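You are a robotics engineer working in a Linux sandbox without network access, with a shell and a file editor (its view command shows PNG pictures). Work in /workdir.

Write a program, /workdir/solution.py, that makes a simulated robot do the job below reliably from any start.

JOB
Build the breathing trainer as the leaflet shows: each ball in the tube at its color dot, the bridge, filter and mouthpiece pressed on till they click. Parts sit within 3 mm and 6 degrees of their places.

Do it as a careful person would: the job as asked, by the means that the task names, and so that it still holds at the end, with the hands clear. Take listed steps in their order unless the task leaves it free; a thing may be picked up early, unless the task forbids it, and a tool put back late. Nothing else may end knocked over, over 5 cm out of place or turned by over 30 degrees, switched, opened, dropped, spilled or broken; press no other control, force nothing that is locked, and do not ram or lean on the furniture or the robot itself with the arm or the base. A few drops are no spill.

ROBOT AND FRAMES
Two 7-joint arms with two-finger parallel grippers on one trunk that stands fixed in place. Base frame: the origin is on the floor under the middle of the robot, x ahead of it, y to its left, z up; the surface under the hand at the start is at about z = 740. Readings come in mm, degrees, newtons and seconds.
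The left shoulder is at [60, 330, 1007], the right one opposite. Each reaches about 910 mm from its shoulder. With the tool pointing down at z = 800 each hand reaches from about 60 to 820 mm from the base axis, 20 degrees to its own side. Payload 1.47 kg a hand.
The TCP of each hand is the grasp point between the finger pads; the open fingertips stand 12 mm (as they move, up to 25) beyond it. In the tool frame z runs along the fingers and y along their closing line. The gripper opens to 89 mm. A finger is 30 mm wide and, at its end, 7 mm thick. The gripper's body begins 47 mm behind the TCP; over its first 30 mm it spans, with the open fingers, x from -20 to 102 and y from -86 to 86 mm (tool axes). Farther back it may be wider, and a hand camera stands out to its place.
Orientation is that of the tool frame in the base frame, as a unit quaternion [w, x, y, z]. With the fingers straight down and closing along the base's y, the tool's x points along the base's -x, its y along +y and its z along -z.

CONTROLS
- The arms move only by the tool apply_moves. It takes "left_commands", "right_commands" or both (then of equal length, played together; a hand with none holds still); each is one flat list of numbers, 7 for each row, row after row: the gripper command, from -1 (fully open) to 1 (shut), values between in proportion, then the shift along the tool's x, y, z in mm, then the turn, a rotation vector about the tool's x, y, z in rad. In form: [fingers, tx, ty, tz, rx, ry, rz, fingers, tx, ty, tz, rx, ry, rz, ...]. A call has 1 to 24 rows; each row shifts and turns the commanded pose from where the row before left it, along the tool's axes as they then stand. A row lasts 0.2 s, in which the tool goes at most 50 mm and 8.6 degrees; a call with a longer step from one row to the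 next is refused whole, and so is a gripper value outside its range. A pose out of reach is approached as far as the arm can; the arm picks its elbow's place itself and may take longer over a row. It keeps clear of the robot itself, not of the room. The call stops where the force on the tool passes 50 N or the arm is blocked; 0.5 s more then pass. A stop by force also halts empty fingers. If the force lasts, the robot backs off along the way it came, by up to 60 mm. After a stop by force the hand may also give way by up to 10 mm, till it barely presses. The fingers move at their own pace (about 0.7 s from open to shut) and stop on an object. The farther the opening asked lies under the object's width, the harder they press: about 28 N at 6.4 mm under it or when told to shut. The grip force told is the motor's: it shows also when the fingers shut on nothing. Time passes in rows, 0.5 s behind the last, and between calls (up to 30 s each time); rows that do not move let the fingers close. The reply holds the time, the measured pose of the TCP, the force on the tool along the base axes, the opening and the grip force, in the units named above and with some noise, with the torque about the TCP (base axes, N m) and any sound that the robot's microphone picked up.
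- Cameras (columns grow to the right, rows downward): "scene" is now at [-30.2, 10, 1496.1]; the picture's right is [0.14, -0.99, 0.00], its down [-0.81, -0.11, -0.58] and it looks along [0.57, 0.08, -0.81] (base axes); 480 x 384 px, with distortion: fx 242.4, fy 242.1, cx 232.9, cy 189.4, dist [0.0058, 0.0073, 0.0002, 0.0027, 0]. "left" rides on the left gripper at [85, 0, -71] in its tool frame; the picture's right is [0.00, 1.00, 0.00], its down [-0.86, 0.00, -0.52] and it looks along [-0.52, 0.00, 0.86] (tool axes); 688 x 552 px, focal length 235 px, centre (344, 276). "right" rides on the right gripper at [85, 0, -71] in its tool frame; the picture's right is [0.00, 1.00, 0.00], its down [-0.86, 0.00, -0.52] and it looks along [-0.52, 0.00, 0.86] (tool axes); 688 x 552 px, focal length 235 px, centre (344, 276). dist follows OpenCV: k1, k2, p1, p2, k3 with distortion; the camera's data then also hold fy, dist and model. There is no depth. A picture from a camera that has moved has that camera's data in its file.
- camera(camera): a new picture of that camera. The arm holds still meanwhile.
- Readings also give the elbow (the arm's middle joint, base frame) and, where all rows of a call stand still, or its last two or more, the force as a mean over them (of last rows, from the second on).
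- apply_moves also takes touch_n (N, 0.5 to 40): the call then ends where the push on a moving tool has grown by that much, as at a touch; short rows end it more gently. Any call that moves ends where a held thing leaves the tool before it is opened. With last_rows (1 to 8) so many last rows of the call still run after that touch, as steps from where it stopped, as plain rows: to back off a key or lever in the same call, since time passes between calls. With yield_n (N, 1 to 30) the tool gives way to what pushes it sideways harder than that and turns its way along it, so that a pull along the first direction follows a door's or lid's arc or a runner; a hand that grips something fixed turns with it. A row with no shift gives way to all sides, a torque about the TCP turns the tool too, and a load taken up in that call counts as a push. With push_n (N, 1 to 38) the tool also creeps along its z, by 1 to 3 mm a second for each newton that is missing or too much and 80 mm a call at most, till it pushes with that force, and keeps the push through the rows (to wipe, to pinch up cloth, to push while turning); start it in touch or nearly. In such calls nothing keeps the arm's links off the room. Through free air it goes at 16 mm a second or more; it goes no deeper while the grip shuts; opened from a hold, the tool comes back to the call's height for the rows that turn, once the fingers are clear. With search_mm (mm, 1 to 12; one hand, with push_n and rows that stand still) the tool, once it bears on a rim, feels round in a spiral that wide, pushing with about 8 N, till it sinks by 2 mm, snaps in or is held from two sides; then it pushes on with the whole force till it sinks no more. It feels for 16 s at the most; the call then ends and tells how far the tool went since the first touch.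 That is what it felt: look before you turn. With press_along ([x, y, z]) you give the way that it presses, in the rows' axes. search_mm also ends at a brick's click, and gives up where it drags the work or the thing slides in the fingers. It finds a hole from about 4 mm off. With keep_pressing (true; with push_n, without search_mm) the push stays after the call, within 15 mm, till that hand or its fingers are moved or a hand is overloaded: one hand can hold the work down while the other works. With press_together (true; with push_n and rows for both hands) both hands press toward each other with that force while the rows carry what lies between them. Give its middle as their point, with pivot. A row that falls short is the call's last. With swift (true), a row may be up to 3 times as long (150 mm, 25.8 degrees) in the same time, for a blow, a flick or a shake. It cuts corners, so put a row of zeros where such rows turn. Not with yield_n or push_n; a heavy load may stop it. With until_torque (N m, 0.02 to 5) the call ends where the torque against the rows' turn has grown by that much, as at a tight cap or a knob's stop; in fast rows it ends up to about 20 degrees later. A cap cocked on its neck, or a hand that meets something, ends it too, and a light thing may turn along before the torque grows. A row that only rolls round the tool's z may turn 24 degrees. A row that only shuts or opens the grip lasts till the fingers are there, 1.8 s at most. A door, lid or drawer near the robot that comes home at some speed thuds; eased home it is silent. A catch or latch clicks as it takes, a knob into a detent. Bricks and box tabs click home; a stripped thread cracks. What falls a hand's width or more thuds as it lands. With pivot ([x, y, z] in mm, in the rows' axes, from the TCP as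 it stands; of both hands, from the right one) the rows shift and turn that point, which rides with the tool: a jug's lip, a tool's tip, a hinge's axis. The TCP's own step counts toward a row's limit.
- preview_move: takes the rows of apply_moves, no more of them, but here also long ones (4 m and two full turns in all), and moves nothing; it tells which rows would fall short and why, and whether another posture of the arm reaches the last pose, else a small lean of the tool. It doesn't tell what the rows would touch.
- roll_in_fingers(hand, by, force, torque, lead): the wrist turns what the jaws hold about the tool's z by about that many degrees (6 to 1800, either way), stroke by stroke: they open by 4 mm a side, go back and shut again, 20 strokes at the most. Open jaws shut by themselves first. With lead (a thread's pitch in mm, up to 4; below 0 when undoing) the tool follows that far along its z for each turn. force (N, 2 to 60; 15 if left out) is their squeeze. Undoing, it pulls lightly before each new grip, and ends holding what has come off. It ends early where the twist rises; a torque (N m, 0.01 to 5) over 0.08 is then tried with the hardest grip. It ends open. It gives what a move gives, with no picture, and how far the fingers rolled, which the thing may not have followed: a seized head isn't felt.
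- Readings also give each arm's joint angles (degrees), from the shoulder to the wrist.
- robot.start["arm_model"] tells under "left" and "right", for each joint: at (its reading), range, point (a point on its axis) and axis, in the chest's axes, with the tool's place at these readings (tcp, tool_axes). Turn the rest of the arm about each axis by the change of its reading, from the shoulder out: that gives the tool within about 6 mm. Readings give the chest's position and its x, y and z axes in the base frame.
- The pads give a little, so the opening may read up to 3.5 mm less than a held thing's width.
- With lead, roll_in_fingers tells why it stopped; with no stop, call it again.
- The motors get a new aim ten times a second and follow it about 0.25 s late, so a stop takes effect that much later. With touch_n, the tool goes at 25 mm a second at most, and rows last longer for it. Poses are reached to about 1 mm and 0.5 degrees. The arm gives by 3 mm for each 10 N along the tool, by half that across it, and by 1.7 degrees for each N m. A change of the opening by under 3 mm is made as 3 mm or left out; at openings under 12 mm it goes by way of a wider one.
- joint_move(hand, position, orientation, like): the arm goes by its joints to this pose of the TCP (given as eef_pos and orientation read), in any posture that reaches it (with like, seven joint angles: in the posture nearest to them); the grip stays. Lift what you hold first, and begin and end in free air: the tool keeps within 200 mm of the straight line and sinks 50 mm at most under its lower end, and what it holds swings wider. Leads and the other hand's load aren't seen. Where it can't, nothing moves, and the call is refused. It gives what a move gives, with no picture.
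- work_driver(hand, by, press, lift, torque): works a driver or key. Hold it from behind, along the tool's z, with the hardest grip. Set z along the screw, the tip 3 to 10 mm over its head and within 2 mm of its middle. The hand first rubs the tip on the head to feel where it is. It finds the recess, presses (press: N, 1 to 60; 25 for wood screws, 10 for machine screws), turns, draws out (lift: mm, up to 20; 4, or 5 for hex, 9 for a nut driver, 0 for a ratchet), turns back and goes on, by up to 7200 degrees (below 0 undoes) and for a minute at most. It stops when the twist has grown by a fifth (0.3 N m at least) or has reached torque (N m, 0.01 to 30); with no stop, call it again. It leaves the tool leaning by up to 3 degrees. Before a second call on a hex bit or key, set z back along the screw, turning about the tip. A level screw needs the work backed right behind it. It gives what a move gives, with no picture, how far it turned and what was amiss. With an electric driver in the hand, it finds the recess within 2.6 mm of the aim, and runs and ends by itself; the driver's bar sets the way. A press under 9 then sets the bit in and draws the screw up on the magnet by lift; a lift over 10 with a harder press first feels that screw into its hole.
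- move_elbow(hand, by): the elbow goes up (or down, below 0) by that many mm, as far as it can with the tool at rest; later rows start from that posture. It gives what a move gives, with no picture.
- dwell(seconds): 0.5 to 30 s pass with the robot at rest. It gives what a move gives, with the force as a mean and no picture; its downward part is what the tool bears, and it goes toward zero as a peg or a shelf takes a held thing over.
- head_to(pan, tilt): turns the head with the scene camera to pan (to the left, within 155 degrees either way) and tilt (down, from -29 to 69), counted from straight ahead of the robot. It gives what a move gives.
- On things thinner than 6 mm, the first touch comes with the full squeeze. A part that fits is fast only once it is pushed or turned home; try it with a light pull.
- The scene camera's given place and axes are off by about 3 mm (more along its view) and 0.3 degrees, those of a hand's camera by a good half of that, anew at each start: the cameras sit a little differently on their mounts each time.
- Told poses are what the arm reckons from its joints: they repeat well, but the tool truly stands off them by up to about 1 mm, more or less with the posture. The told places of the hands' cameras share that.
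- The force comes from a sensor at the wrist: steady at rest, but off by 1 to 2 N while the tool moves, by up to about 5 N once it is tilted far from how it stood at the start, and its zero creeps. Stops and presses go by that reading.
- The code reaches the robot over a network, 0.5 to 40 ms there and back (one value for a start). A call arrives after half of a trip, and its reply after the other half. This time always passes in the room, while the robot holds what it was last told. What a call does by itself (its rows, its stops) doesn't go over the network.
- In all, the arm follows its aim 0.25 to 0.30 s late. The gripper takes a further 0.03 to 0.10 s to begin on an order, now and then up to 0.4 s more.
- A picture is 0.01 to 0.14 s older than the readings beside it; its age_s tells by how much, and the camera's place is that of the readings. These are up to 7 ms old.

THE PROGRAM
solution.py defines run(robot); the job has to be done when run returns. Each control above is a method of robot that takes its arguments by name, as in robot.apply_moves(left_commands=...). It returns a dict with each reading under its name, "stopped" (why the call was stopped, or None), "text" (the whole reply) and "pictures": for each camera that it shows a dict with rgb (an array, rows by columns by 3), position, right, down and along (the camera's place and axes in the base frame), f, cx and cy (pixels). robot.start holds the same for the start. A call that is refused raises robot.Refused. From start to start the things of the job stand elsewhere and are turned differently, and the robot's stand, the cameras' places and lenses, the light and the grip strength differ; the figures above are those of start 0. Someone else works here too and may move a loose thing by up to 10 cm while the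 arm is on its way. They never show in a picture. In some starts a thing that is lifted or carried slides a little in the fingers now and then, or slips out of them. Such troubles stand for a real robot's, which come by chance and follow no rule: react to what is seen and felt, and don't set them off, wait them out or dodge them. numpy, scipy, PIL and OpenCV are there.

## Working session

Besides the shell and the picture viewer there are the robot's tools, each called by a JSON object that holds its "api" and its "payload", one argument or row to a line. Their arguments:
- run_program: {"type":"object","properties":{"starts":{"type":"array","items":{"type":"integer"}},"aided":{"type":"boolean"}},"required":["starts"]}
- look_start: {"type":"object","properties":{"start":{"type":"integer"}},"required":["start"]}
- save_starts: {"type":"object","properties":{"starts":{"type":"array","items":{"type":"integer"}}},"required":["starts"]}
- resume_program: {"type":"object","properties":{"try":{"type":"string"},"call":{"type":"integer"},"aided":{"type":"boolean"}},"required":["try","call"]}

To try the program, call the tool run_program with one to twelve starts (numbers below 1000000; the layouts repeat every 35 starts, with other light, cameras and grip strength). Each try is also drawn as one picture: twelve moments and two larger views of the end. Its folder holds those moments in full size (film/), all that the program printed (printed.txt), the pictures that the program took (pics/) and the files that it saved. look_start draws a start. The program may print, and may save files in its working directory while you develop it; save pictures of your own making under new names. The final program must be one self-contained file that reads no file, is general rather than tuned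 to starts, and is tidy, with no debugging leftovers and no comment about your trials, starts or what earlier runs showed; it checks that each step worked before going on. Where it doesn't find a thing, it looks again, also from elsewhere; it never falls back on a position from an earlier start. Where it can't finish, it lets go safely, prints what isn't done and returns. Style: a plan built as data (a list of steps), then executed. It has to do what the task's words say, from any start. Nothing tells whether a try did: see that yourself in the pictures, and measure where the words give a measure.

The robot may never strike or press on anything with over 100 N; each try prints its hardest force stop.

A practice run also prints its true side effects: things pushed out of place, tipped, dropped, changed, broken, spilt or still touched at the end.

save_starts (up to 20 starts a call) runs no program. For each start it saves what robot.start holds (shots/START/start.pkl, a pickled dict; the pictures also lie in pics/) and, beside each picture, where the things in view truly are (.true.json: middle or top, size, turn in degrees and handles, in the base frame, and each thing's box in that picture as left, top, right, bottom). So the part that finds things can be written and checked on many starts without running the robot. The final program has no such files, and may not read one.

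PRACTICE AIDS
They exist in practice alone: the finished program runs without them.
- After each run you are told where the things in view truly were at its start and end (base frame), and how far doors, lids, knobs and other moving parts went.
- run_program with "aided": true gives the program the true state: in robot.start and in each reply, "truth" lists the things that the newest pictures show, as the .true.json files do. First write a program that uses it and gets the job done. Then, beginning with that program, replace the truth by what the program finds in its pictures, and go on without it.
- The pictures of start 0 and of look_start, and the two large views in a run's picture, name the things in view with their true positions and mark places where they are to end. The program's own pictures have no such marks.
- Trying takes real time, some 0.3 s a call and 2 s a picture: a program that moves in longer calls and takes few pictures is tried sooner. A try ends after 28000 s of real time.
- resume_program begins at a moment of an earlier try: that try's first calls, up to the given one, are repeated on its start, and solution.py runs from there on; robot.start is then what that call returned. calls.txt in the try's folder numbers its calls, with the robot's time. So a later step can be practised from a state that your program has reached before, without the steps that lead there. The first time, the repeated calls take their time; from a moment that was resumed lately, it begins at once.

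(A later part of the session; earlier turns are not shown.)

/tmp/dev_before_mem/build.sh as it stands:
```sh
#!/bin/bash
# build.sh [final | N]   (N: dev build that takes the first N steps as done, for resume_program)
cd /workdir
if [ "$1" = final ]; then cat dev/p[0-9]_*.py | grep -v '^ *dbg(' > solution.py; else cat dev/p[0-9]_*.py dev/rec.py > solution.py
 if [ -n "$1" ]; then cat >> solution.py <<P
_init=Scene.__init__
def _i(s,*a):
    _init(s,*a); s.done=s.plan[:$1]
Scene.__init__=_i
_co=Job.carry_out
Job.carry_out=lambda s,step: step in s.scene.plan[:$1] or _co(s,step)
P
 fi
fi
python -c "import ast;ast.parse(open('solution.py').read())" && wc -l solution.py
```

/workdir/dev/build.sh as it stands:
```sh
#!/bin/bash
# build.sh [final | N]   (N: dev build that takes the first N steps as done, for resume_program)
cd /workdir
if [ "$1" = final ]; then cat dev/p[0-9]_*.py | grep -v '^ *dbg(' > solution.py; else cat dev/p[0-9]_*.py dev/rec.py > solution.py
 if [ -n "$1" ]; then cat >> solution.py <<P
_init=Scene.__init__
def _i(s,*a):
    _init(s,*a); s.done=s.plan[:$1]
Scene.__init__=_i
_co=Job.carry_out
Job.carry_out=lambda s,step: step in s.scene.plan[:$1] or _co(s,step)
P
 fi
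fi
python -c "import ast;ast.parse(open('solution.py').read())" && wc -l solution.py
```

{"api": "run_program", "payload": {
  "starts": [350,351,352,353,354,357,359,360,362,363,364,365]
}}

```text
start 350: the program ran to its end; ended at 478 s after 356 calls; force stops 0; side effects: none; picture: runs/032_start350/film.png
truly, at the start (base frame, mm): air tube middle [621.0, 177.0, 801.0], turned 4.0 degrees; float ball middle [449.0, -146.0, 760.0], turned -169.0 degrees; air tube middle [520.0, 240.0, 801.0], turned -90.0 degrees; float ball middle [441.0, 233.0, 760.0], turned 74.0 degrees; air tube middle [504.0, 161.0, 801.0], turned 31.0 degrees; float ball middle [356.0, -40.0, 760.0], turned -176.0 degrees; top bridge middle [414.0, 82.0, 759.0], turned 82.0 degrees; air filter middle [519.0, -105.0, 768.0], turned 35.0 degrees; hose mouthpiece middle [590.0, -151.0, 762.0], turned -86.0 degrees; trainer base middle [508.0, 20.0, 809.0], turned -90.0 degrees; trainer kit board middle [490.0, 20.0, 750.0], turned -90.0 degrees
truly, at the end (base frame, mm): air tube middle [530.0, 2.0, 817.0], turned 18.0 degrees; air tube middle [531.0, -31.0, 817.0], turned -90.0 degrees; air tube middle [530.0, 37.0, 817.0], turned 61.0 degrees; float ball middle [531.0, -31.0, 776.0], turned -116.0 degrees; top bridge middle [530.0, 20.0, 873.0], turned 91.0 degrees; air filter middle [486.0, 70.0, 785.0], turned -70.0 degrees; hose mouthpiece middle [485.0, 72.0, 833.0], turned 90.0 degrees; day cup middle [560.0, -374.0, 755.0], turned -90.0 degrees; day cup middle [560.0, -447.0, 755.0], turned -90.0 degrees; day cup middle [560.0, -520.0, 755.0], turned -90.0 degrees; day cup middle [630.0, -353.0, 755.0], turned -90.0 degrees; day cup middle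 [630.0, -425.0, 755.0], turned -90.0 degrees; day cup middle [630.0, -497.0, 755.0], turned -90.0 degrees

start 351: the program ran to its end; ended at 519 s after 387 calls; force stops 0; side effects: none; picture: runs/032_start351/film.png
truly, at the start (base frame, mm): air tube middle [454.0, 241.0, 801.0], turned -141.0 degrees; float ball middle [215.0, -108.0, 751.0], turned 139.0 degrees; air tube middle [402.0, 323.0, 801.0], turned -161.0 degrees; float ball middle [340.0, 332.0, 760.0], turned 158.0 degrees; air tube middle [379.0, 244.0, 801.0], turned -8.0 degrees; float ball middle [240.0, -6.0, 751.0], turned -37.0 degrees; top bridge middle [310.0, 120.0, 759.0], turned 81.0 degrees; air filter middle [405.0, -20.0, 768.0], turned -90.0 degrees; hose mouthpiece middle [500.0, -52.0, 762.0], turned 55.0 degrees; breathing trainer leaflet middle [706.0, 42.0, 873.0], turned -105.0 degrees; trainer base middle [408.0, 120.0, 809.0], turned -90.0 degrees; trainer kit board middle [390.0, 120.0, 750.0], turned -90.0 degrees; day cup middle [530.0, -253.0, 755.0], turned -90.0 degrees; timer battery middle [610.0, -267.0, 769.0], turned -90.0 degrees; day cup middle [460.0, -274.0, 755.0], turned -90.0 degrees; battery block middle [610.0, -290.0, 749.0], turned -90.0 degrees
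truly, at the end (base frame, mm): air tube middle [428.0, 102.0, 817.0], turned -140.0 degrees; float ball middle [427.0, 136.0, 776.0], turned 165.0 degrees; air tube middle [428.0, 68.0, 817.0], turned -162.0 degrees; air tube middle [428.0, 136.0, 817.0], turned 21.0 degrees; top bridge middle [428.0, 119.0, 873.0], turned 90.0 degrees; air filter middle [385.0, 170.0, 785.0], turned 0.0 degrees; hose mouthpiece middle [384.0, 172.0, 834.0], turned 92.0 degrees; day cup middle [460.0, -347.0, 755.0], turned -90.0 degrees; day cup middle [460.0, -420.0, 755.0], turned -90.0 degrees; day cup middle [460.0, -274.0, 755.0], turned -90.0 degrees; day cup middle [530.0, -325.0, 755.0], turned -90.0 degrees; day cup middle [530.0, -397.0, 755.0], turned -90.0 degrees; day cup middle [530.0, -253.0, 755.0], turned -90.0 degrees; trainer base middle [408.0, 119.0, 809.0], turned -90.0 degrees; timer battery middle [610.0, -313.0, 769.0], turned -90.0 degrees; trainer kit board middle [390.0, 120.0, 750.0], turned -90.0 degrees
standing parts up: the mouthpiece is not where it was

start 352: the program ran to its end; ended at 464 s after 353 calls; force stops 0; side effects: none; picture: runs/032_start352/film.png
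truly, at the start (base frame, mm): air tube middle [534.0, 66.0, 801.0], turned -135.0 degrees; float ball middle [337.0, -203.0, 760.0], turned 123.0 degrees; air tube middle [470.0, 190.0, 801.0], turned -90.0 degrees; float ball middle [326.0, 166.0, 760.0], turned -104.0 degrees; air tube middle [430.0, 83.0, 801.0], turned 88.0 degrees; float ball middle [291.0, -112.0, 751.0], turned 63.0 degrees; top bridge middle [351.0, 36.0, 759.0], turned -100.0 degrees; air filter middle [410.0, -160.0, 768.0], turned -166.0 degrees; hose mouthpiece middle [533.0, -205.0, 762.0], turned 110.0 degrees; trainer base middle [458.0, -30.0, 809.0], turned -90.0 degrees; trainer kit board middle [440.0, -30.0, 750.0], turned -90.0 degrees; day cup middle [510.0, -424.0, 755.0], turned -90.0 degrees; day cup middle [580.0, -403.0, 755.0], turned -90.0 degrees; timer battery middle [660.0, -417.0, 769.0], turned -90.0 degrees; breathing trainer leaflet middle [778.0, 75.0, 873.0], turned -97.0 degrees; day cup middle [580.0, -475.0, 755.0], turned -90.0 degrees
truly, at the end (base frame, mm): air tube middle [481.0, -49.0, 817.0], turned -122.0 degrees; air tube middle [480.0, -82.0, 818.0], turned -77.0 degrees; float ball middle [480.0, -48.0, 776.0], turned -150.0 degrees; air tube middle [482.0, -14.0, 817.0], turned 122.0 degrees; float ball middle [479.0, -81.0, 776.0], turned 60.0 degrees; top bridge middle [482.0, -31.0, 873.0], turned -91.0 degrees; air filter middle [439.0, 21.0, 785.0], turned -152.0 degrees; hose mouthpiece middle [439.0, 22.0, 833.0], turned -91.0 degrees; day cup middle [510.0, -424.0, 755.0], turned -90.0 degrees; day cup middle [510.0, -497.0, 755.0], turned -90.0 degrees; day cup middle [580.0, -403.0, 755.0], turned -90.0 degrees; day cup middle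 [580.0, -475.0, 755.0], turned -90.0 degrees; day cup middle [510.0, -570.0, 755.0], turned -90.0 degrees; day cup middle [580.0, -547.0, 755.0], turned -90.0 degrees; timer battery middle [660.0, -417.0, 769.0], turned -90.0 degrees; timer battery middle [660.0, -463.0, 769.0], turned -90.0 degrees

start 353: the program ran to its end; ended at 448 s after 346 calls; force stops 0; side effects: none; picture: runs/032_start353/film.png
truly, at the start (base frame, mm): air tube middle [529.0, 156.0, 801.0], turned -138.0 degrees; float ball middle [336.0, -169.0, 760.0], turned -144.0 degrees; air tube middle [470.0, 240.0, 801.0], turned -90.0 degrees; float ball middle [365.0, 255.0, 760.0], turned -81.0 degrees; air tube middle [425.0, 170.0, 801.0], turned -90.0 degrees; float ball middle [310.0, -16.0, 760.0], turned -87.0 degrees; top bridge middle [355.0, 40.0, 759.0], turned -90.0 degrees; air filter middle [455.0, -120.0, 768.0], turned -90.0 degrees; hose mouthpiece middle [510.0, -190.0, 791.0], turned -90.0 degrees; trainer base middle [458.0, 20.0, 809.0], turned -90.0 degrees; trainer kit board middle [440.0, 20.0, 750.0], turned -90.0 degrees; day cup middle [510.0, -374.0, 755.0], turned -90.0 degrees; day cup middle [580.0, -353.0, 755.0], turned -90.0 degrees; timer battery middle [660.0, -367.0, 769.0], turned -90.0 degrees; day cup middle [510.0, -447.0, 755.0], turned -90.0 degrees; day cup middle [580.0, -425.0, 755.0], turned -90.0 degrees
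truly, at the end (base frame, mm): air tube middle [480.0, 36.0, 817.0], turned -108.0 degrees; float ball middle [479.0, 37.0, 776.0], turned -113.0 degrees; air tube middle [479.0, -32.0, 817.0], turned -84.0 degrees; float ball middle [481.0, 3.0, 776.0], turned -171.0 degrees; air tube middle [480.0, 3.0, 817.0], turned -75.0 degrees; float ball middle [480.0, -31.0, 776.0], turned -87.0 degrees; top bridge middle [479.0, 20.0, 873.0], turned -90.0 degrees; air filter middle [435.0, 71.0, 785.0], turned -30.0 degrees; hose mouthpiece middle [435.0, 71.0, 834.0], turned -89.0 degrees; day cup middle [510.0, -374.0, 755.0], turned -90.0 degrees; day cup middle [510.0, -447.0, 755.0], turned -90.0 degrees; day cup middle [510.0, -520.0, 755.0], turned -90.0 degrees; day cup middle [580.0, -353.0, 755.0], turned -90.0 degrees; day cup middle [580.0, -425.0, 755.0], turned -90.0 degrees; day cup middle [580.0, -497.0, 755.0], turned -90.0 degrees; timer battery middle [660.0, -367.0, 769.0], turned -90.0 degrees
filter on the port: the filter is not where it was

start 354: the program ran to its end; ended at 465 s after 350 calls; force stops 0; side effects: none; picture: runs/032_start354/film.png
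truly, at the start (base frame, mm): air tube middle [490.0, 251.0, 801.0], turned 17.0 degrees; float ball middle [285.0, -132.0, 760.0], turned -136.0 degrees; air tube middle [420.0, 340.0, 801.0], turned -90.0 degrees; float ball middle [240.0, 289.0, 751.0], turned -154.0 degrees; air tube middle [375.0, 270.0, 801.0], turned -90.0 degrees; float ball middle [241.0, -45.0, 751.0], turned 1.0 degrees; top bridge middle [300.0, 172.0, 759.0], turned 71.0 degrees; air filter middle [374.0, 0.0, 768.0], turned -90.0 degrees; hose mouthpiece middle [427.0, -96.0, 762.0], turned -57.0 degrees; trainer base middle [408.0, 120.0, 809.0], turned -90.0 degrees; trainer kit board middle [390.0, 120.0, 750.0], turned -90.0 degrees; breathing trainer leaflet middle [725.0, 76.0, 873.0], turned -77.0 degrees; day cup middle [530.0, -253.0, 755.0], turned -90.0 degrees; day cup middle [460.0, -274.0, 755.0], turned -90.0 degrees; timer battery middle [610.0, -267.0, 769.0], turned -90.0 degrees; battery block middle [610.0, -290.0, 749.0], turned -90.0 degrees
truly, at the end (base frame, mm): air tube middle [428.0, 103.0, 817.0], turned 18.0 degrees; air tube middle [429.0, 68.0, 817.0], turned -88.0 degrees; air tube middle [428.0, 137.0, 817.0], turned -74.0 degrees; top bridge middle [428.0, 120.0, 873.0], turned 91.0 degrees; air filter middle [384.0, 170.0, 785.0], turned 151.0 degrees; hose mouthpiece middle [384.0, 172.0, 834.0], turned 93.0 degrees; day cup middle [460.0, -347.0, 755.0], turned -90.0 degrees; day cup middle [460.0, -420.0, 755.0], turned -90.0 degrees; day cup middle [460.0, -274.0, 755.0], turned -90.0 degrees; day cup middle [530.0, -325.0, 755.0], turned -90.0 degrees; day cup middle [530.0, -397.0, 755.0], turned -90.0 degrees; day cup middle [530.0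, -253.0, 755.0], turned -90.0 degrees; trainer base middle [408.0, 119.0, 809.0], turned -90.0 degrees; timer battery middle [610.0, -313.0, 769.0], turned -90.0 degrees; trainer kit board middle [390.0, 120.0, 750.0], turned -90.0 degrees; day cup middle [603.0, -400.0, 755.0], turned -90.0 degrees

start 357: the program ran to its end; ended at 462 s after 350 calls; force stops 0; side effects: none; picture: runs/032_start357/film.png
truly, at the start (base frame, mm): air tube middle [485.0, 222.0, 801.0], turned -7.0 degrees; float ball middle [261.0, -113.0, 760.0], turned 110.0 degrees; air tube middle [389.0, 282.0, 801.0], turned -94.0 degrees; float ball middle [314.0, 303.0, 760.0], turned -113.0 degrees; air tube middle [348.0, 223.0, 801.0], turned -171.0 degrees; float ball middle [242.0, -61.0, 751.0], turned -175.0 degrees; top bridge middle [281.0, 38.0, 759.0], turned 38.0 degrees; air filter middle [405.0, -70.0, 768.0], turned -90.0 degrees; hose mouthpiece middle [509.0, -147.0, 762.0], turned 114.0 degrees; trainer base middle [408.0, 70.0, 809.0], turned -90.0 degrees; trainer kit board middle [390.0, 70.0, 750.0], turned -90.0 degrees; day cup middle [530.0, -303.0, 755.0], turned -90.0 degrees; breathing trainer leaflet middle [753.0, 35.0, 873.0], turned -81.0 degrees; day cup middle [460.0, -324.0, 755.0], turned -90.0 degrees; timer battery middle [610.0, -317.0, 769.0], turned -90.0 degrees; battery block middle [610.0, -340.0, 749.0], turned -90.0 degrees
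truly, at the end (base frame, mm): air tube middle [429.0, 54.0, 817.0], turned -6.0 degrees; float ball middle [429.0, 88.0, 776.0], turned -144.0 degrees; air tube middle [430.0, 19.0, 817.0], turned -94.0 degrees; float ball middle [430.0, 53.0, 776.0], turned 158.0 degrees; air tube middle [429.0, 87.0, 817.0], turned -139.0 degrees; float ball middle [430.0, 20.0, 776.0], turned -173.0 degrees; top bridge middle [429.0, 70.0, 873.0], turned 91.0 degrees; air filter middle [385.0, 121.0, 785.0], turned 167.0 degrees; hose mouthpiece middle [385.0, 122.0, 834.0], turned -89.0 degrees; day cup middle [460.0, -324.0, 755.0], turned -90.0 degrees; day cup middle [460.0, -397.0, 755.0], turned -90.0 degrees; day cup middle [460.0, -470.0, 755.0], turned -90.0 degrees; day cup middle [530.0, -375.0, 755.0], turned -90.0 degrees; day cup middle [530.0, -303.0, 755.0], turned -90.0 degrees; day cup middle [530.0, -447.0, 755.0], turned -90.0 degrees; timer battery middle [610.0, -363.0, 769.0], turned -90.0 degrees

start 359: the program ran to its end; ended at 454 s after 354 calls; force stops 0; side effects: none; picture: runs/032_start359/film.png
truly, at the start (base frame, mm): air tube middle [543.0, 196.0, 801.0], turned 63.0 degrees; float ball middle [314.0, -117.0, 760.0], turned 20.0 degrees; air tube middle [441.0, 329.0, 801.0], turned 154.0 degrees; float ball middle [374.0, 295.0, 760.0], turned -102.0 degrees; air tube middle [407.0, 226.0, 801.0], turned -180.0 degrees; float ball middle [331.0, -37.0, 760.0], turned 17.0 degrees; top bridge middle [329.0, 61.0, 759.0], turned 141.0 degrees; air filter middle [440.0, -61.0, 768.0], turned 93.0 degrees; hose mouthpiece middle [522.0, -186.0, 753.0], turned -173.0 degrees; trainer base middle [458.0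, 120.0, 809.0], turned -90.0 degrees; trainer kit board middle [440.0, 120.0, 750.0], turned -90.0 degrees; day cup middle [510.0, -274.0, 755.0], turned -90.0 degrees; day cup middle [580.0, -253.0, 755.0], turned -90.0 degrees
truly, at the end (base frame, mm): air tube middle [480.0, 138.0, 817.0], turned 94.0 degrees; float ball middle [480.0, 138.0, 776.0], turned 110.0 degrees; air tube middle [481.0, 70.0, 817.0], turned 161.0 degrees; float ball middle [481.0, 104.0, 776.0], turned 154.0 degrees; air tube middle [481.0, 104.0, 817.0], turned -165.0 degrees; float ball middle [481.0, 71.0, 776.0], turned 32.0 degrees; top bridge middle [481.0, 121.0, 873.0], turned 90.0 degrees; air filter middle [436.0, 172.0, 785.0], turned 139.0 degrees; hose mouthpiece middle [436.0, 172.0, 834.0], turned -91.0 degrees; day cup middle [510.0, -347.0, 755.0], turned -90.0 degrees; day cup middle [510.0, -420.0, 755.0], turned -90.0 degrees; day cup middle [510.0, -274.0, 755.0], turned -90.0 degrees; day cup middle [580.0, -325.0, 755.0], turned -90.0 degrees; day cup middle [580.0, -397.0, 755.0], turned -90.0 degrees; trainer base middle [461.0, 121.0, 809.0], turned -90.0 degrees; day cup middle [580.0, -253.0, 755.0], turned -90.0 degrees

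start 360: the program ran to its end; ended at 480 s after 364 calls; force stops 0; side effects: none; picture: runs/032_start360/film.png
truly, at the start (base frame, mm): air tube middle [513.0, 98.0, 801.0], turned 77.0 degrees; float ball middle [407.0, -191.0, 760.0], turned -179.0 degrees; air tube middle [470.0, 190.0, 801.0], turned -90.0 degrees; float ball middle [335.0, 201.0, 760.0], turned -176.0 degrees; air tube middle [430.0, 80.0, 801.0], turned -134.0 degrees; float ball middle [322.0, -128.0, 760.0], turned 116.0 degrees; top bridge middle [346.0, 63.0, 759.0], turned 91.0 degrees; air filter middle [455.0, -170.0, 768.0], turned -90.0 degrees; hose mouthpiece middle [572.0, -167.0, 761.0], turned 90.0 degrees; trainer base middle [458.0, -30.0, 809.0], turned -90.0 degrees; trainer kit board middle [440.0, -30.0, 750.0], turned -90.0 degrees; breathing trainer leaflet middle [802.0, -144.0, 873.0], turned -98.0 degrees; day cup middle [510.0, -424.0, 755.0], turned -90.0 degrees; day cup middle [580.0, -403.0, 755.0], turned -90.0 degrees; timer battery middle [660.0, -417.0, 769.0], turned -90.0 degrees; day cup middle [580.0, -475.0, 755.0], turned -90.0 degrees
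truly, at the end (base frame, mm): air tube middle [478.0, -47.0, 817.0], turned 92.0 degrees; air tube middle [479.0, -81.0, 817.0], turned -75.0 degrees; float ball middle [478.0, -48.0, 776.0], turned 80.0 degrees; air tube middle [478.0, -13.0, 817.0], turned -104.0 degrees; float ball middle [479.0, -81.0, 776.0], turned 176.0 degrees; top bridge middle [478.0, -30.0, 873.0], turned 90.0 degrees; air filter middle [434.0, 21.0, 785.0], turned 165.0 degrees; hose mouthpiece middle [435.0, 22.0, 833.0], turned -89.0 degrees; day cup middle [510.0, -424.0, 755.0], turned -90.0 degrees; day cup middle [510.0, -497.0, 755.0], turned -90.0 degrees; day cup middle [580.0, -403.0, 755.0], turned -90.0 degrees; day cup middle [580.0, -475.0, 755.0], turned -90.0 degrees; day cup middle [510.0, -570.0, 755.0], turned -90.0 degrees; day cup middle [580.0, -547.0, 755.0], turned -90.0 degrees; timer battery middle [660.0, -417.0, 769.0], turned -90.0 degrees; timer battery middle [660.0, -463.0, 769.0], turned -90.0 degrees

start 362: the program ran to its end; ended at 480 s after 365 calls; force stops 0; side effects: none; picture: runs/032_start362/film.png
truly, at the start (base frame, mm): air tube middle [454.0, 136.0, 801.0], turned 56.0 degrees; float ball middle [402.0, -226.0, 760.0], turned 98.0 degrees; air tube middle [420.0, 240.0, 801.0], turned -90.0 degrees; float ball middle [320.0, 220.0, 760.0], turned -90.0 degrees; air tube middle [400.0, 168.0, 801.0], turned 78.0 degrees; float ball middle [275.0, -101.0, 760.0], turned 6.0 degrees; top bridge middle [297.0, 79.0, 759.0], turned 119.0 degrees; air filter middle [403.0, -162.0, 768.0], turned 170.0 degrees; hose mouthpiece middle [488.0, -197.0, 762.0], turned 124.0 degrees; trainer base middle [408.0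, 20.0, 809.0], turned -90.0 degrees; trainer kit board middle [390.0, 20.0, 750.0], turned -90.0 degrees; day cup middle [530.0, -353.0, 755.0], turned -90.0 degrees; day cup middle [460.0, -374.0, 755.0], turned -90.0 degrees; timer battery middle [610.0, -367.0, 769.0], turned -90.0 degrees; breathing trainer leaflet middle [766.0, 72.0, 873.0], turned -83.0 degrees; battery block middle [610.0, -390.0, 749.0], turned -90.0 degrees
truly, at the end (base frame, mm): air tube middle [429.0, 37.0, 817.0], turned 56.0 degrees; float ball middle [429.0, 37.0, 776.0], turned 153.0 degrees; air tube middle [428.0, -32.0, 818.0], turned -91.0 degrees; float ball middle [428.0, 1.0, 776.0], turned -153.0 degrees; air tube middle [428.0, 2.0, 817.0], turned 93.0 degrees; float ball middle [428.0, -32.0, 776.0], turned 51.0 degrees; top bridge middle [428.0, 19.0, 873.0], turned 90.0 degrees; air filter middle [385.0, 71.0, 785.0], turned -165.0 degrees; hose mouthpiece middle [385.0, 71.0, 834.0], turned -90.0 degrees; day cup middle [460.0, -374.0, 755.0], turned -90.0 degrees; day cup middle [460.0, -447.0, 755.0], turned -90.0 degrees; day cup middle [530.0, -353.0, 755.0], turned -90.0 degrees; day cup middle [530.0, -425.0, 755.0], turned -90.0 degrees; day cup middle [460.0, -520.0, 755.0], turned -90.0 degrees; day cup middle [530.0, -497.0, 755.0], turned -90.0 degrees; timer battery middle [610.0, -367.0, 769.0], turned -90.0 degrees

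start 363: the program ran to its end; ended at 846 s after 651 calls; force stops 0; side effects: none; picture: runs/032_start363/film.png
truly, at the start (base frame, mm): air tube middle [587.0, 203.0, 801.0], turned 141.0 degrees; float ball middle [341.0, -86.0, 751.0], turned 29.0 degrees; air tube middle [520.0, 290.0, 801.0], turned -90.0 degrees; float ball middle [473.0, 299.0, 760.0], turned 14.0 degrees; air tube middle [500.0, 244.0, 801.0], turned 16.0 degrees; float ball middle [357.0, 30.0, 760.0], turned -35.0 degrees; top bridge middle [414.0, 157.0, 759.0], turned -73.0 degrees; air filter middle [505.0, -70.0, 768.0], turned -90.0 degrees; hose mouthpiece middle [561.0, -91.0, 762.0], turned -166.0 degrees; trainer base middle [508.0, 70.0, 809.0], turned -90.0 degrees; trainer kit board middle [490.0, 70.0, 750.0], turned -90.0 degrees; day cup middle [560.0, -324.0, 755.0], turned -90.0 degrees; day cup middle [630.0, -303.0, 755.0], turned -90.0 degrees; day cup middle [560.0, -397.0, 755.0], turned -90.0 degrees; timer battery middle [710.0, -317.0, 769.0], turned -90.0 degrees; day cup middle [630.0, -375.0, 755.0], turned -90.0 degrees
truly, at the end (base frame, mm): air tube middle [536.0, 79.0, 817.0], turned 155.0 degrees; air tube middle [541.0, 11.0, 817.0], turned -87.0 degrees; air tube middle [538.0, 45.0, 817.0], turned 0.0 degrees; top bridge middle [537.0, 62.0, 873.0], turned -86.0 degrees; air filter middle [490.0, 111.0, 785.0], turned -72.0 degrees; hose mouthpiece middle [490.0, 112.0, 833.0], turned 93.0 degrees; day cup middle [560.0, -397.0, 755.0], turned -90.0 degrees; day cup middle [560.0, -324.0, 755.0], turned -90.0 degrees; day cup middle [560.0, -470.0, 755.0], turned -90.0 degrees; day cup middle [630.0, -375.0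, 755.0], turned -90.0 degrees; day cup middle [630.0, -303.0, 755.0], turned -90.0 degrees; day cup middle [630.0, -447.0, 755.0], turned -90.0 degrees; trainer kit board middle [491.0, 69.0, 750.0], turned -90.0 degrees; trainer base middle [517.0, 61.0, 809.0], turned -86.0 degrees
bridge on the tubes: the bridge is not where it was
bridge on the tubes: the bridge does not go in
bridge on the tubes: the bridge does not go in

start 364: the program ran to its end; ended at 477 s after 365 calls; force stops 0; side effects: none; picture: runs/032_start364/film.png
truly, at the start (base frame, mm): air tube middle [483.0, 134.0, 801.0], turned 149.0 degrees; float ball middle [326.0, -218.0, 760.0], turned 127.0 degrees; air tube middle [419.0, 206.0, 801.0], turned -179.0 degrees; float ball middle [281.0, 242.0, 760.0], turned 36.0 degrees; air tube middle [350.0, 155.0, 801.0], turned -162.0 degrees; float ball middle [261.0, -111.0, 760.0], turned -45.0 degrees; top bridge middle [315.0, 12.0, 759.0], turned -72.0 degrees; air filter middle [385.0, -132.0, 768.0], turned 140.0 degrees; hose mouthpiece middle [475.0, -219.0, 761.0], turned 153.0 degrees; trainer base middle [408.0, 20.0, 809.0], turned -90.0 degrees; trainer kit board middle [390.0, 20.0, 750.0], turned -90.0 degrees; breathing trainer leaflet middle [736.0, 48.0, 873.0], turned -103.0 degrees; day cup middle [460.0, -374.0, 755.0], turned -90.0 degrees; day cup middle [530.0, -353.0, 755.0], turned -90.0 degrees
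truly, at the end (base frame, mm): air tube middle [429.0, 39.0, 817.0], turned -178.0 degrees; float ball middle [430.0, 40.0, 776.0], turned -156.0 degrees; air tube middle [429.0, -29.0, 817.0], turned -165.0 degrees; float ball middle [429.0, 6.0, 776.0], turned -84.0 degrees; air tube middle [429.0, 5.0, 817.0], turned -131.0 degrees; float ball middle [428.0, -29.0, 776.0], turned -1.0 degrees; top bridge middle [429.0, 22.0, 873.0], turned -90.0 degrees; air filter middle [386.0, 73.0, 785.0], turned 155.0 degrees; hose mouthpiece middle [386.0, 75.0, 834.0], turned 88.0 degrees; day cup middle [460.0, -374.0, 755.0], turned -90.0 degrees; day cup middle [460.0, -447.0, 755.0], turned -90.0 degrees; day cup middle [530.0, -353.0, 755.0], turned -90.0 degrees; day cup middle [530.0, -425.0, 755.0], turned -90.0 degrees; day cup middle [460.0, -520.0, 755.0], turned -90.0 degrees; day cup middle [530.0, -497.0, 755.0], turned -90.0 degrees; timer battery middle [610.0, -367.0, 769.0], turned -90.0 degrees

start 365: the program ran to its end; ended at 492 s after 378 calls; force stops 0; side effects: none; picture: runs/032_start365/film.png
truly, at the start (base frame, mm): air tube middle [510.0, 183.0, 801.0], turned -104.0 degrees; float ball middle [308.0, -147.0, 760.0], turned -129.0 degrees; air tube middle [451.0, 307.0, 801.0], turned -51.0 degrees; float ball middle [327.0, 255.0, 760.0], turned 31.0 degrees; air tube middle [387.0, 204.0, 801.0], turned 117.0 degrees; float ball middle [349.0, -111.0, 760.0], turned -2.0 degrees; top bridge middle [355.0, 90.0, 759.0], turned -90.0 degrees; air filter middle [443.0, -103.0, 768.0], turned 6.0 degrees; hose mouthpiece middle [515.0, -231.0, 753.0], turned -58.0 degrees; trainer base middle [458.0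, 70.0, 809.0], turned -90.0 degrees; trainer kit board middle [440.0, 70.0, 750.0], turned -90.0 degrees; day cup middle [510.0, -324.0, 755.0], turned -90.0 degrees; day cup middle [580.0, -303.0, 755.0], turned -90.0 degrees; timer battery middle [660.0, -317.0, 769.0], turned -90.0 degrees; day cup middle [580.0, -375.0, 755.0], turned -90.0 degrees; day cup middle [510.0, -397.0, 755.0], turned -90.0 degrees
truly, at the end (base frame, mm): air tube middle [479.0, 88.0, 817.0], turned -75.0 degrees; air tube middle [479.0, 20.0, 817.0], turned -49.0 degrees; air tube middle [479.0, 54.0, 817.0], turned 132.0 degrees; top bridge middle [479.0, 71.0, 873.0], turned -89.0 degrees; air filter middle [435.0, 122.0, 785.0], turned 35.0 degrees; hose mouthpiece middle [435.0, 124.0, 834.0], turned -91.0 degrees; day cup middle [510.0, -324.0, 755.0], turned -90.0 degrees; day cup middle [510.0, -397.0, 755.0], turned -90.0 degrees; day cup middle [510.0, -470.0, 755.0], turned -90.0 degrees; day cup middle [580.0, -375.0, 755.0], turned -90.0 degrees; day cup middle [580.0, -303.0, 755.0], turned -90.0 degrees; day cup middle [580.0, -447.0, 755.0], turned -90.0 degrees; timer battery middle [660.0, -363.0, 769.0], turned -90.0 degrees; trainer base middle [459.0, 71.0, 809.0], turned -90.0 degrees; timer battery middle [660.0, -317.0, 769.0], turned -90.0 degrees; trainer kit board middle [440.0, 70.0, 750.0], turned -90.0 degrees
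```

```bash
cd /workdir; ls runs/032_start363 runs/032_start363/pics | tr '\n' ' ' | cut -c1-2500; echo; sed -n 1,3p runs/032_start363/calls.txt | cut -c1-250; cat dev/ends.py
```

```text
runs/032_start363: calls.txt film film.png pics printed.txt solution.py  runs/032_start363/pics: 000_left.json 000_left.png 000_right.json 000_right.png 000_scene.json 000_scene.png 004_scene.json 004_scene.png 010_left.json 010_left.png 014_left.json 014_left.png 023_right.json 023_right.png 027_right.json 027_right.png 034_right.json 034_right.png 037_right.json 037_right.png 051_right.json 051_right.png 068_left.json 068_left.png 080_left.json 080_left.png 085_left.json 085_left.png 099_left.json 099_left.png 104_left.json 104_left.png 116_left.json 116_left.png 121_left.json 121_left.png 134_left.json 134_left.png 140_left.json 140_left.png 151_left.json 151_left.png 154_left.json 154_left.png 168_left.json 168_left.png 175_right.json 175_right.png 186_right.json 186_right.png 196_right.json 196_right.png 204_left.json 204_left.png 215_left.json 215_left.png 224_left.json 224_left.png 232_right.json 232_right.png 243_right.json 243_right.png 252_right.json 252_right.png 260_left.json 260_left.png 266_left.json 266_left.png 270_left.json 270_left.png 278_right.json 278_right.png 282_right.json 282_right.png 290_left.json 290_left.png 300_left.json 300_left.png 432_left.json 432_left.png 436_left.json 436_left.png 443_right.json 443_right.png 447_right.json 447_right.png 455_left.json 455_left.png 465_left.json 465_left.png 547_left.json 547_left.png 551_left.json 551_left.png 559_right.json 559_right.png 563_right.json 563_right.png 570_left.json 570_left.png 580_left.json 580_left.png 606_left.json 606_left.png 613_right.json 613_right.png 624_right.json 624_right.png 628_right.json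 628_right.png 654_right.json 654_right.png 659_right.json 659_right.png 669_right.json 669_right.png 673_right.json 673_right.png 699_right.json 699_right.png 

1 6.2 s joint_move
2 7.8 s joint_move
3 7.8 s camera
# ends.py RUN : for each start, the view that confirmed the last ball, cropped round the base
from lab import *
import re
ims=[];labs=[]
for d in sorted(glob.glob(f'/workdir/runs/{sys.argv[1]}_*')):
    R=Run(os.path.basename(d)); L=open(d+'/dbg.txt').read().splitlines()
    base=None;c=None
    for l in L:
        m=re.match(r'\[(\d+)\] base \[(.*?)\]',l)
        if m: base=vec(*map(float,m[2].split()))
        m=re.match(r'\[(\d+)\] seated (\w+) ball',l)
        if m: c=int(m[1]);b=base
    v=R.view(c); uv=v.project(b+(5,-10,30))
    ims.append(overlay(v,[],centre=uv,size=160,sc=2)); labs.append(os.path.basename(d)[9:])
sheet(ims,4,labels=labs)
```

View /workdir/runs/032_start363/film.png

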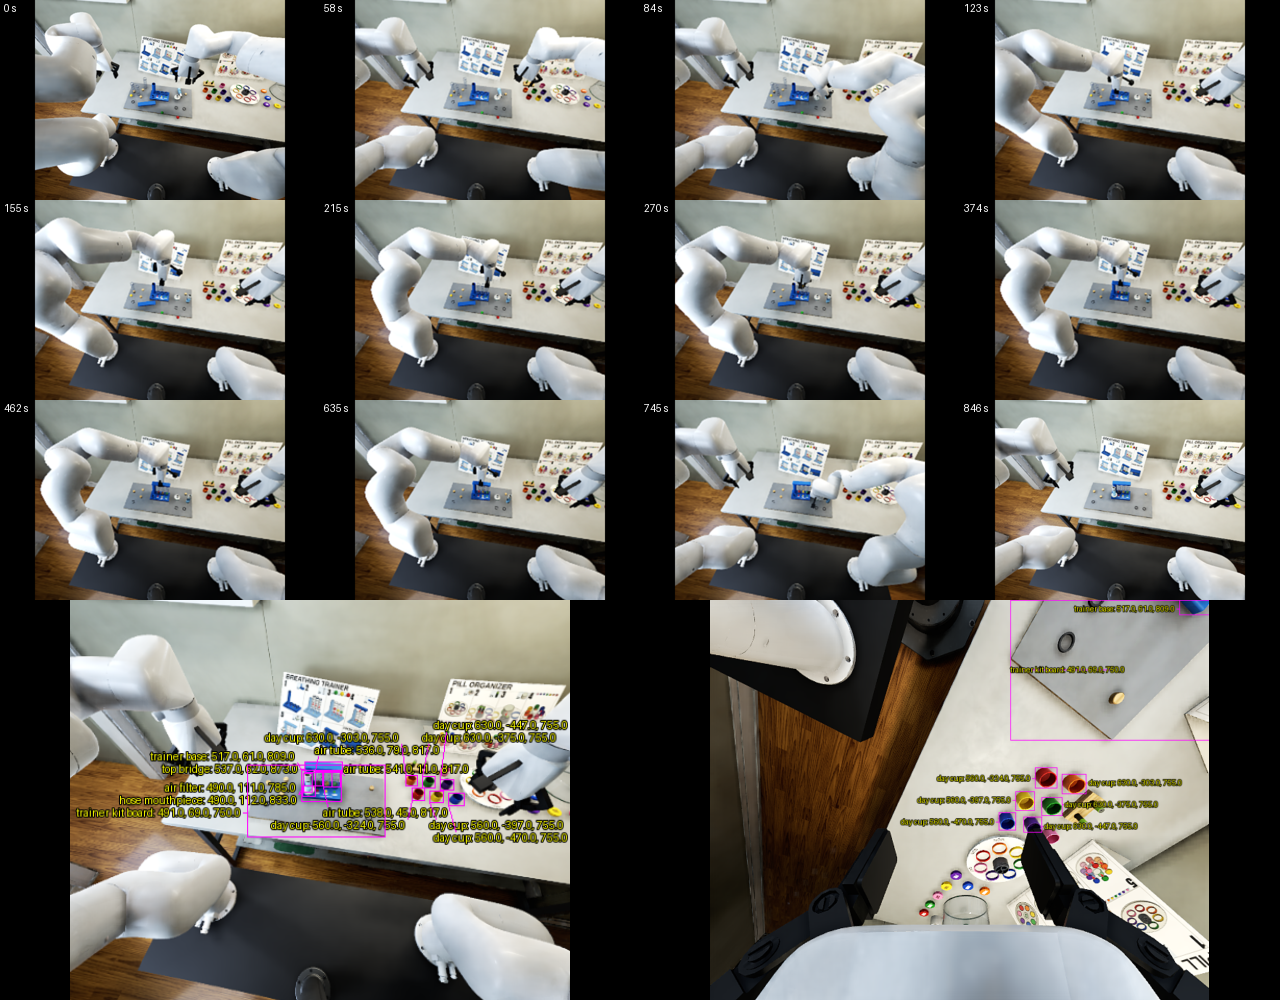

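```bash
cd /workdir && dev/build.sh
```

```text
1749 solution.py
```

{"api": "run_program", "payload": {
  "starts": [363],
  "aided": true
}}

```text
start 363: the program ran to its end; ended at 540 s after 410 calls; force stops 0; side effects: none; picture: runs/033_start363/film.png
truly, at the start (base frame, mm): air tube middle [587.0, 203.0, 801.0], turned 141.0 degrees; float ball middle [341.0, -86.0, 751.0], turned 29.0 degrees; air tube middle [520.0, 290.0, 801.0], turned -90.0 degrees; float ball middle [473.0, 299.0, 760.0], turned 14.0 degrees; air tube middle [500.0, 244.0, 801.0], turned 16.0 degrees; float ball middle [357.0, 30.0, 760.0], turned -35.0 degrees; top bridge middle [414.0, 157.0, 759.0], turned -73.0 degrees; air filter middle [505.0, -70.0, 768.0], turned -90.0 degrees; hose mouthpiece middle [561.0, -91.0, 762.0], turned -166.0 degrees; trainer base middle [508.0, 70.0, 809.0], turned -90.0 degrees; trainer kit board middle [490.0, 70.0, 750.0], turned -90.0 degrees; day cup middle [560.0, -324.0, 755.0], turned -90.0 degrees; day cup middle [630.0, -303.0, 755.0], turned -90.0 degrees; day cup middle [560.0, -397.0, 755.0], turned -90.0 degrees; timer battery middle [710.0, -317.0, 769.0], turned -90.0 degrees; day cup middle [630.0, -375.0, 755.0], turned -90.0 degrees
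truly, at the end (base frame, mm): air tube middle [530.0, 86.0, 817.0], turned 157.0 degrees; air tube middle [531.0, 18.0, 817.0], turned -90.0 degrees; air tube middle [530.0, 51.0, 817.0], turned 17.0 degrees; top bridge middle [530.0, 69.0, 873.0], turned -90.0 degrees; air filter middle [486.0, 119.0, 785.0], turned 165.0 degrees; hose mouthpiece middle [486.0, 120.0, 834.0], turned 92.0 degrees; day cup middle [560.0, -324.0, 755.0], turned -90.0 degrees; day cup middle [560.0, -397.0, 755.0], turned -90.0 degrees; day cup middle [560.0, -470.0, 755.0], turned -90.0 degrees; day cup middle [630.0, -375.0, 755.0], turned -90.0 degrees; day cup middle [630.0, -303.0, 755.0], turned -90.0 degrees; day cup middle [630.0, -447.0, 755.0], turned -90.0 degrees; trainer base middle [510.0, 68.0, 809.0], turned -90.0 degrees; trainer kit board middle [490.0, 70.0, 750.0], turned -90.0 degrees
bridge on the tubes: the bridge does not go in
```

```bash
cd /workdir && grep -n "lens" runs/033_start363/dbg.txt; awk '/seated green ball/{f=1} f{print} /seated bridge/{exit}' runs/033_start363/dbg.txt | grep -v "  found" | cut -c1-190; grep "thread\|in hand tube\|seated tube" runs/033_start363/dbg.txt | head -14 | cut -c1-150
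```

```text
5:[12] lens left [ 0.88 -0.55  0.44]
9:[23] lens right [ 2.72  0.42 -2.67]
[226] seated green ball in its tube 31.46 0.74
[227] travel right [ 350. -360. 1050.] -60 0 [ -21.3  -38.2   11.3  135.7    6.8   82.  -133.1]
[229] grasp bridge left cost 0.47 [413.65 157.27 778.54] 106.37 0 48 [ 0.    0.   14.54] refused 0
[231] travel left [413.65 157.27 823.54] 106.37 0 [ -4.    0.   30.2 143.5   0.   36.7 -47.7]
[233] hover bridge [413.8  159.14 759.5 ] 16.38 0.0 shift 1.87 score 0.71
[234] grasp bridge left cost 0.47 [413.8  159.14 778.54] 106.38 0 48 [ 0.    0.   14.54] refused 0
[236] travel left [413.8  159.14 823.6 ] 106.38 0 [ -4.2  -0.1  29.9 143.7   0.1  36.5 -47.6]
[238] closed 32.1 [ 0.6  -0.04 -0.34] [-0.3  0.   0.8]
[239] stance [np.float64(24.021318728187413), np.float64(27.67991109592658)]
[240] travel left [448.37 141.37 913.2 ] 90.13 0.0 [ -3.3  -3.9  28.7 130.1   2.5  53.2 -65.8]
[243] in hand bridge foot off [ 0.89 -0.15 -0.19] turn [-0.12 -0.46  0.  ] score 0.38 0.38 w 32.1 
[243] base [508.79  69.17 749.  ] -0.02 0.73
[247] thread [0. 0. 0.] short 11.2 off [ 0.06 -1.  ] F [ 0.1 -0.2 -1.8] 
[248] push 7.7 [ 0.2 -0.6  0. ] 
[249] push 7.6 [-0.8  1.1  3.2] 
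[250] push 7.6 [-0.6  0.2  4.6] 
[251] push 7.6 [-1.6  0.9  7.9] 
[252] push 7.8 [-2.   1.3  9.6] 
[252] SETBACK the bridge does not go in
[254] spot True [468.76 284.77 759.5 ] 60.0 -0.46 11.01
[255] travel left [468.22 284.08 809.43] 60.0 -0.46 [ -19.1    5.1   25.1  140.5   -3.3   35.1 -111.6]
[257] down [0.18 1.02 7.7 ] [ 0.  -0.4  0.9]
[259] eased [ 0.2 -0.4  0.5]
[264] travel left [ 428.76  179.77 1000.  ] 35.0 0 [  -8.5  -16.9   27.6  126.7    8.4   68.6 -130.2]
[268] travel left [ 488.76  329.77 1000.  ] 35.0 0 [ -15.6   -8.9   14.7  120.7    2.3   68.2 -147.1]
[271] travel left [ 350.  360. 1050.] 60 0 [ -22.8  -38.7   12.1  136.2    7.8   81.5 -134.3]
[275] travel right [ 428.76  -40.23 1000.  ] -35.0 0 [  14.4   -0.9   23.5  112.6    0.3   68.5 -107. ]
[279] travel right [ 488.76 -190.23 1000.  ] -35.0 0 [   5.5   -5.    12.2  116.9    1.3   67.8 -127.8]
[281] base [508.86  70.73 749.  ] -0.21 0.74
[281] survey [('filter', [505.0, -69.0, 768.0], 0), ('mouthpiece', [488.0, -155.0, 792.0], 0), ('bridge', [464.0, 283.0, 760.0], 0)]
[282] travel right [ 350. -360. 1050.] -60 0 [  -7.1  -36.5    0.9  135.4    0.4   81.2 -126.7]
[284] grasp bridge left cost 4.48 [466.2  286.62 778.54] 59.62 0 48 [ 4.    0.   14.54] refused 0
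[286] travel left [466.2  286.62 823.54] 59.62 0 [   0.8    2.5    5.3  140.5   -0.4   37.2 -113.6]
[288] hover bridge [465.09 283.28 759.5 ] -29.96 0.0 shift 0.92 score 0.75
[289] grasp bridge left cost 2.06 [465.09 283.28 778.54] 60.04 0 48 [ 0.    0.   14.54] refused 0
[291] travel left [465.09 283.28 823.8 ] 60.04 0 [   1.     2.2    5.5  140.9   -0.4   36.9 -112.7]
[293] closed 32.1 [0.01 0.52 0.16] [ 0.1 -0.2  0.4]
[294] stance [np.float64(23.866158292455), np.float64(27.60375023394433)]
[295] travel left [449.12 141.41 913.7 ] 89.79 0.0 [  9.9  -3.1  15.8 129.4   1.2  53.9 -65.1]
[298] in hand bridge foot off [ 0.05 -0.59 -3.88] turn [-0.12 -1.79 -0.  ] score 0.26 0.36 w 32.1 SLID
[298] base [509.25  69.03 749.  ] -0.07 0.74
[302] thread [0. 0. 0.] short 2.65 off [0.21 0.34] F [-0.3  0.2  0.9] 
[303] push 7.35 [-0.7  0.5  3.5] 
[304] push 7.15 [-1.3  0.9  6.2] 
[305] push 5.95 [-2.3  1.9 10. ] 
[306] push 5.95 [-2.2  1.  12.5] 
[307] push 5.65 [-3.6  2.2 16.6] 
[308] push 5.45 [-3.5  1.7 19.1] 
[309] push 5.25 [-3.4  2.6 22.2] 
[310] push 4.25 [-4.8  3.6 25.2] heard: snap
[312] eased [1.  0.1 1.2]
[318] seated bridge on the tubes [-0.06  2.73  0.  ] 0.31 0.54
[66] in hand tube foot off [1.21 0.73 0.16] turn [ 0.53 -0.52 -0.  ] score 0.36 0.36 w 27.6 
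[70] in hand tube foot off [-0.15 -0.07 -0.04] turn [-0.08  0.11 -0.  ] score 0.32 0.33 w 27.6 
[74] thread [0. 0. 0.] short 10.22 off [0.24 0.05] F [ 0.1  0.1 -0.2] 
[87] seated tube at the red dot [ 0.   -0.28  0.  ] 0.0 0.27
[102] in hand tube foot off [-0.12 -0.92  0.06] turn [-0.56  0.16 -0.  ] score 0.35 0.35 w 27.2 
[105] in hand tube foot off [-0.19 -0.07 -0.12] turn [-0.09  0.1  -0.  ] score 0.31 0.31 w 27.2 
[109] thread [0. 0. 0.] short 0.44 off [ 0.34 -0.13] F [-0.1 -0.2  0.4] 
[117] seated tube at the yellow dot [ 0.06 -0.28  0.  ] 0.0 0.28
[132] in hand tube foot off [-0.3   0.87  0.09] turn [0.6  0.27 0.  ] score 0.33 0.33 w 28.0 
[136] in hand tube foot off [-0.08 -0.09 -0.04] turn [-0.04 -0.02  0.  ] score 0.3 0.3 w 28.0 
[140] thread [0. 0. 0.] short 0.45 off [0.   0.16] F [-0.1 -0.2  0.5] 
[148] seated tube at the green dot [0.63 0.46 0.  ] 0.0 0.29
[247] thread [0. 0. 0.] short 11.2 off [ 0.06 -1.  ] F [ 0.1 -0.2 -1.8] 
[302] thread [0. 0. 0.] short 2.65 off [0.21 0.34] F [-0.3  0.2  0.9] 
```

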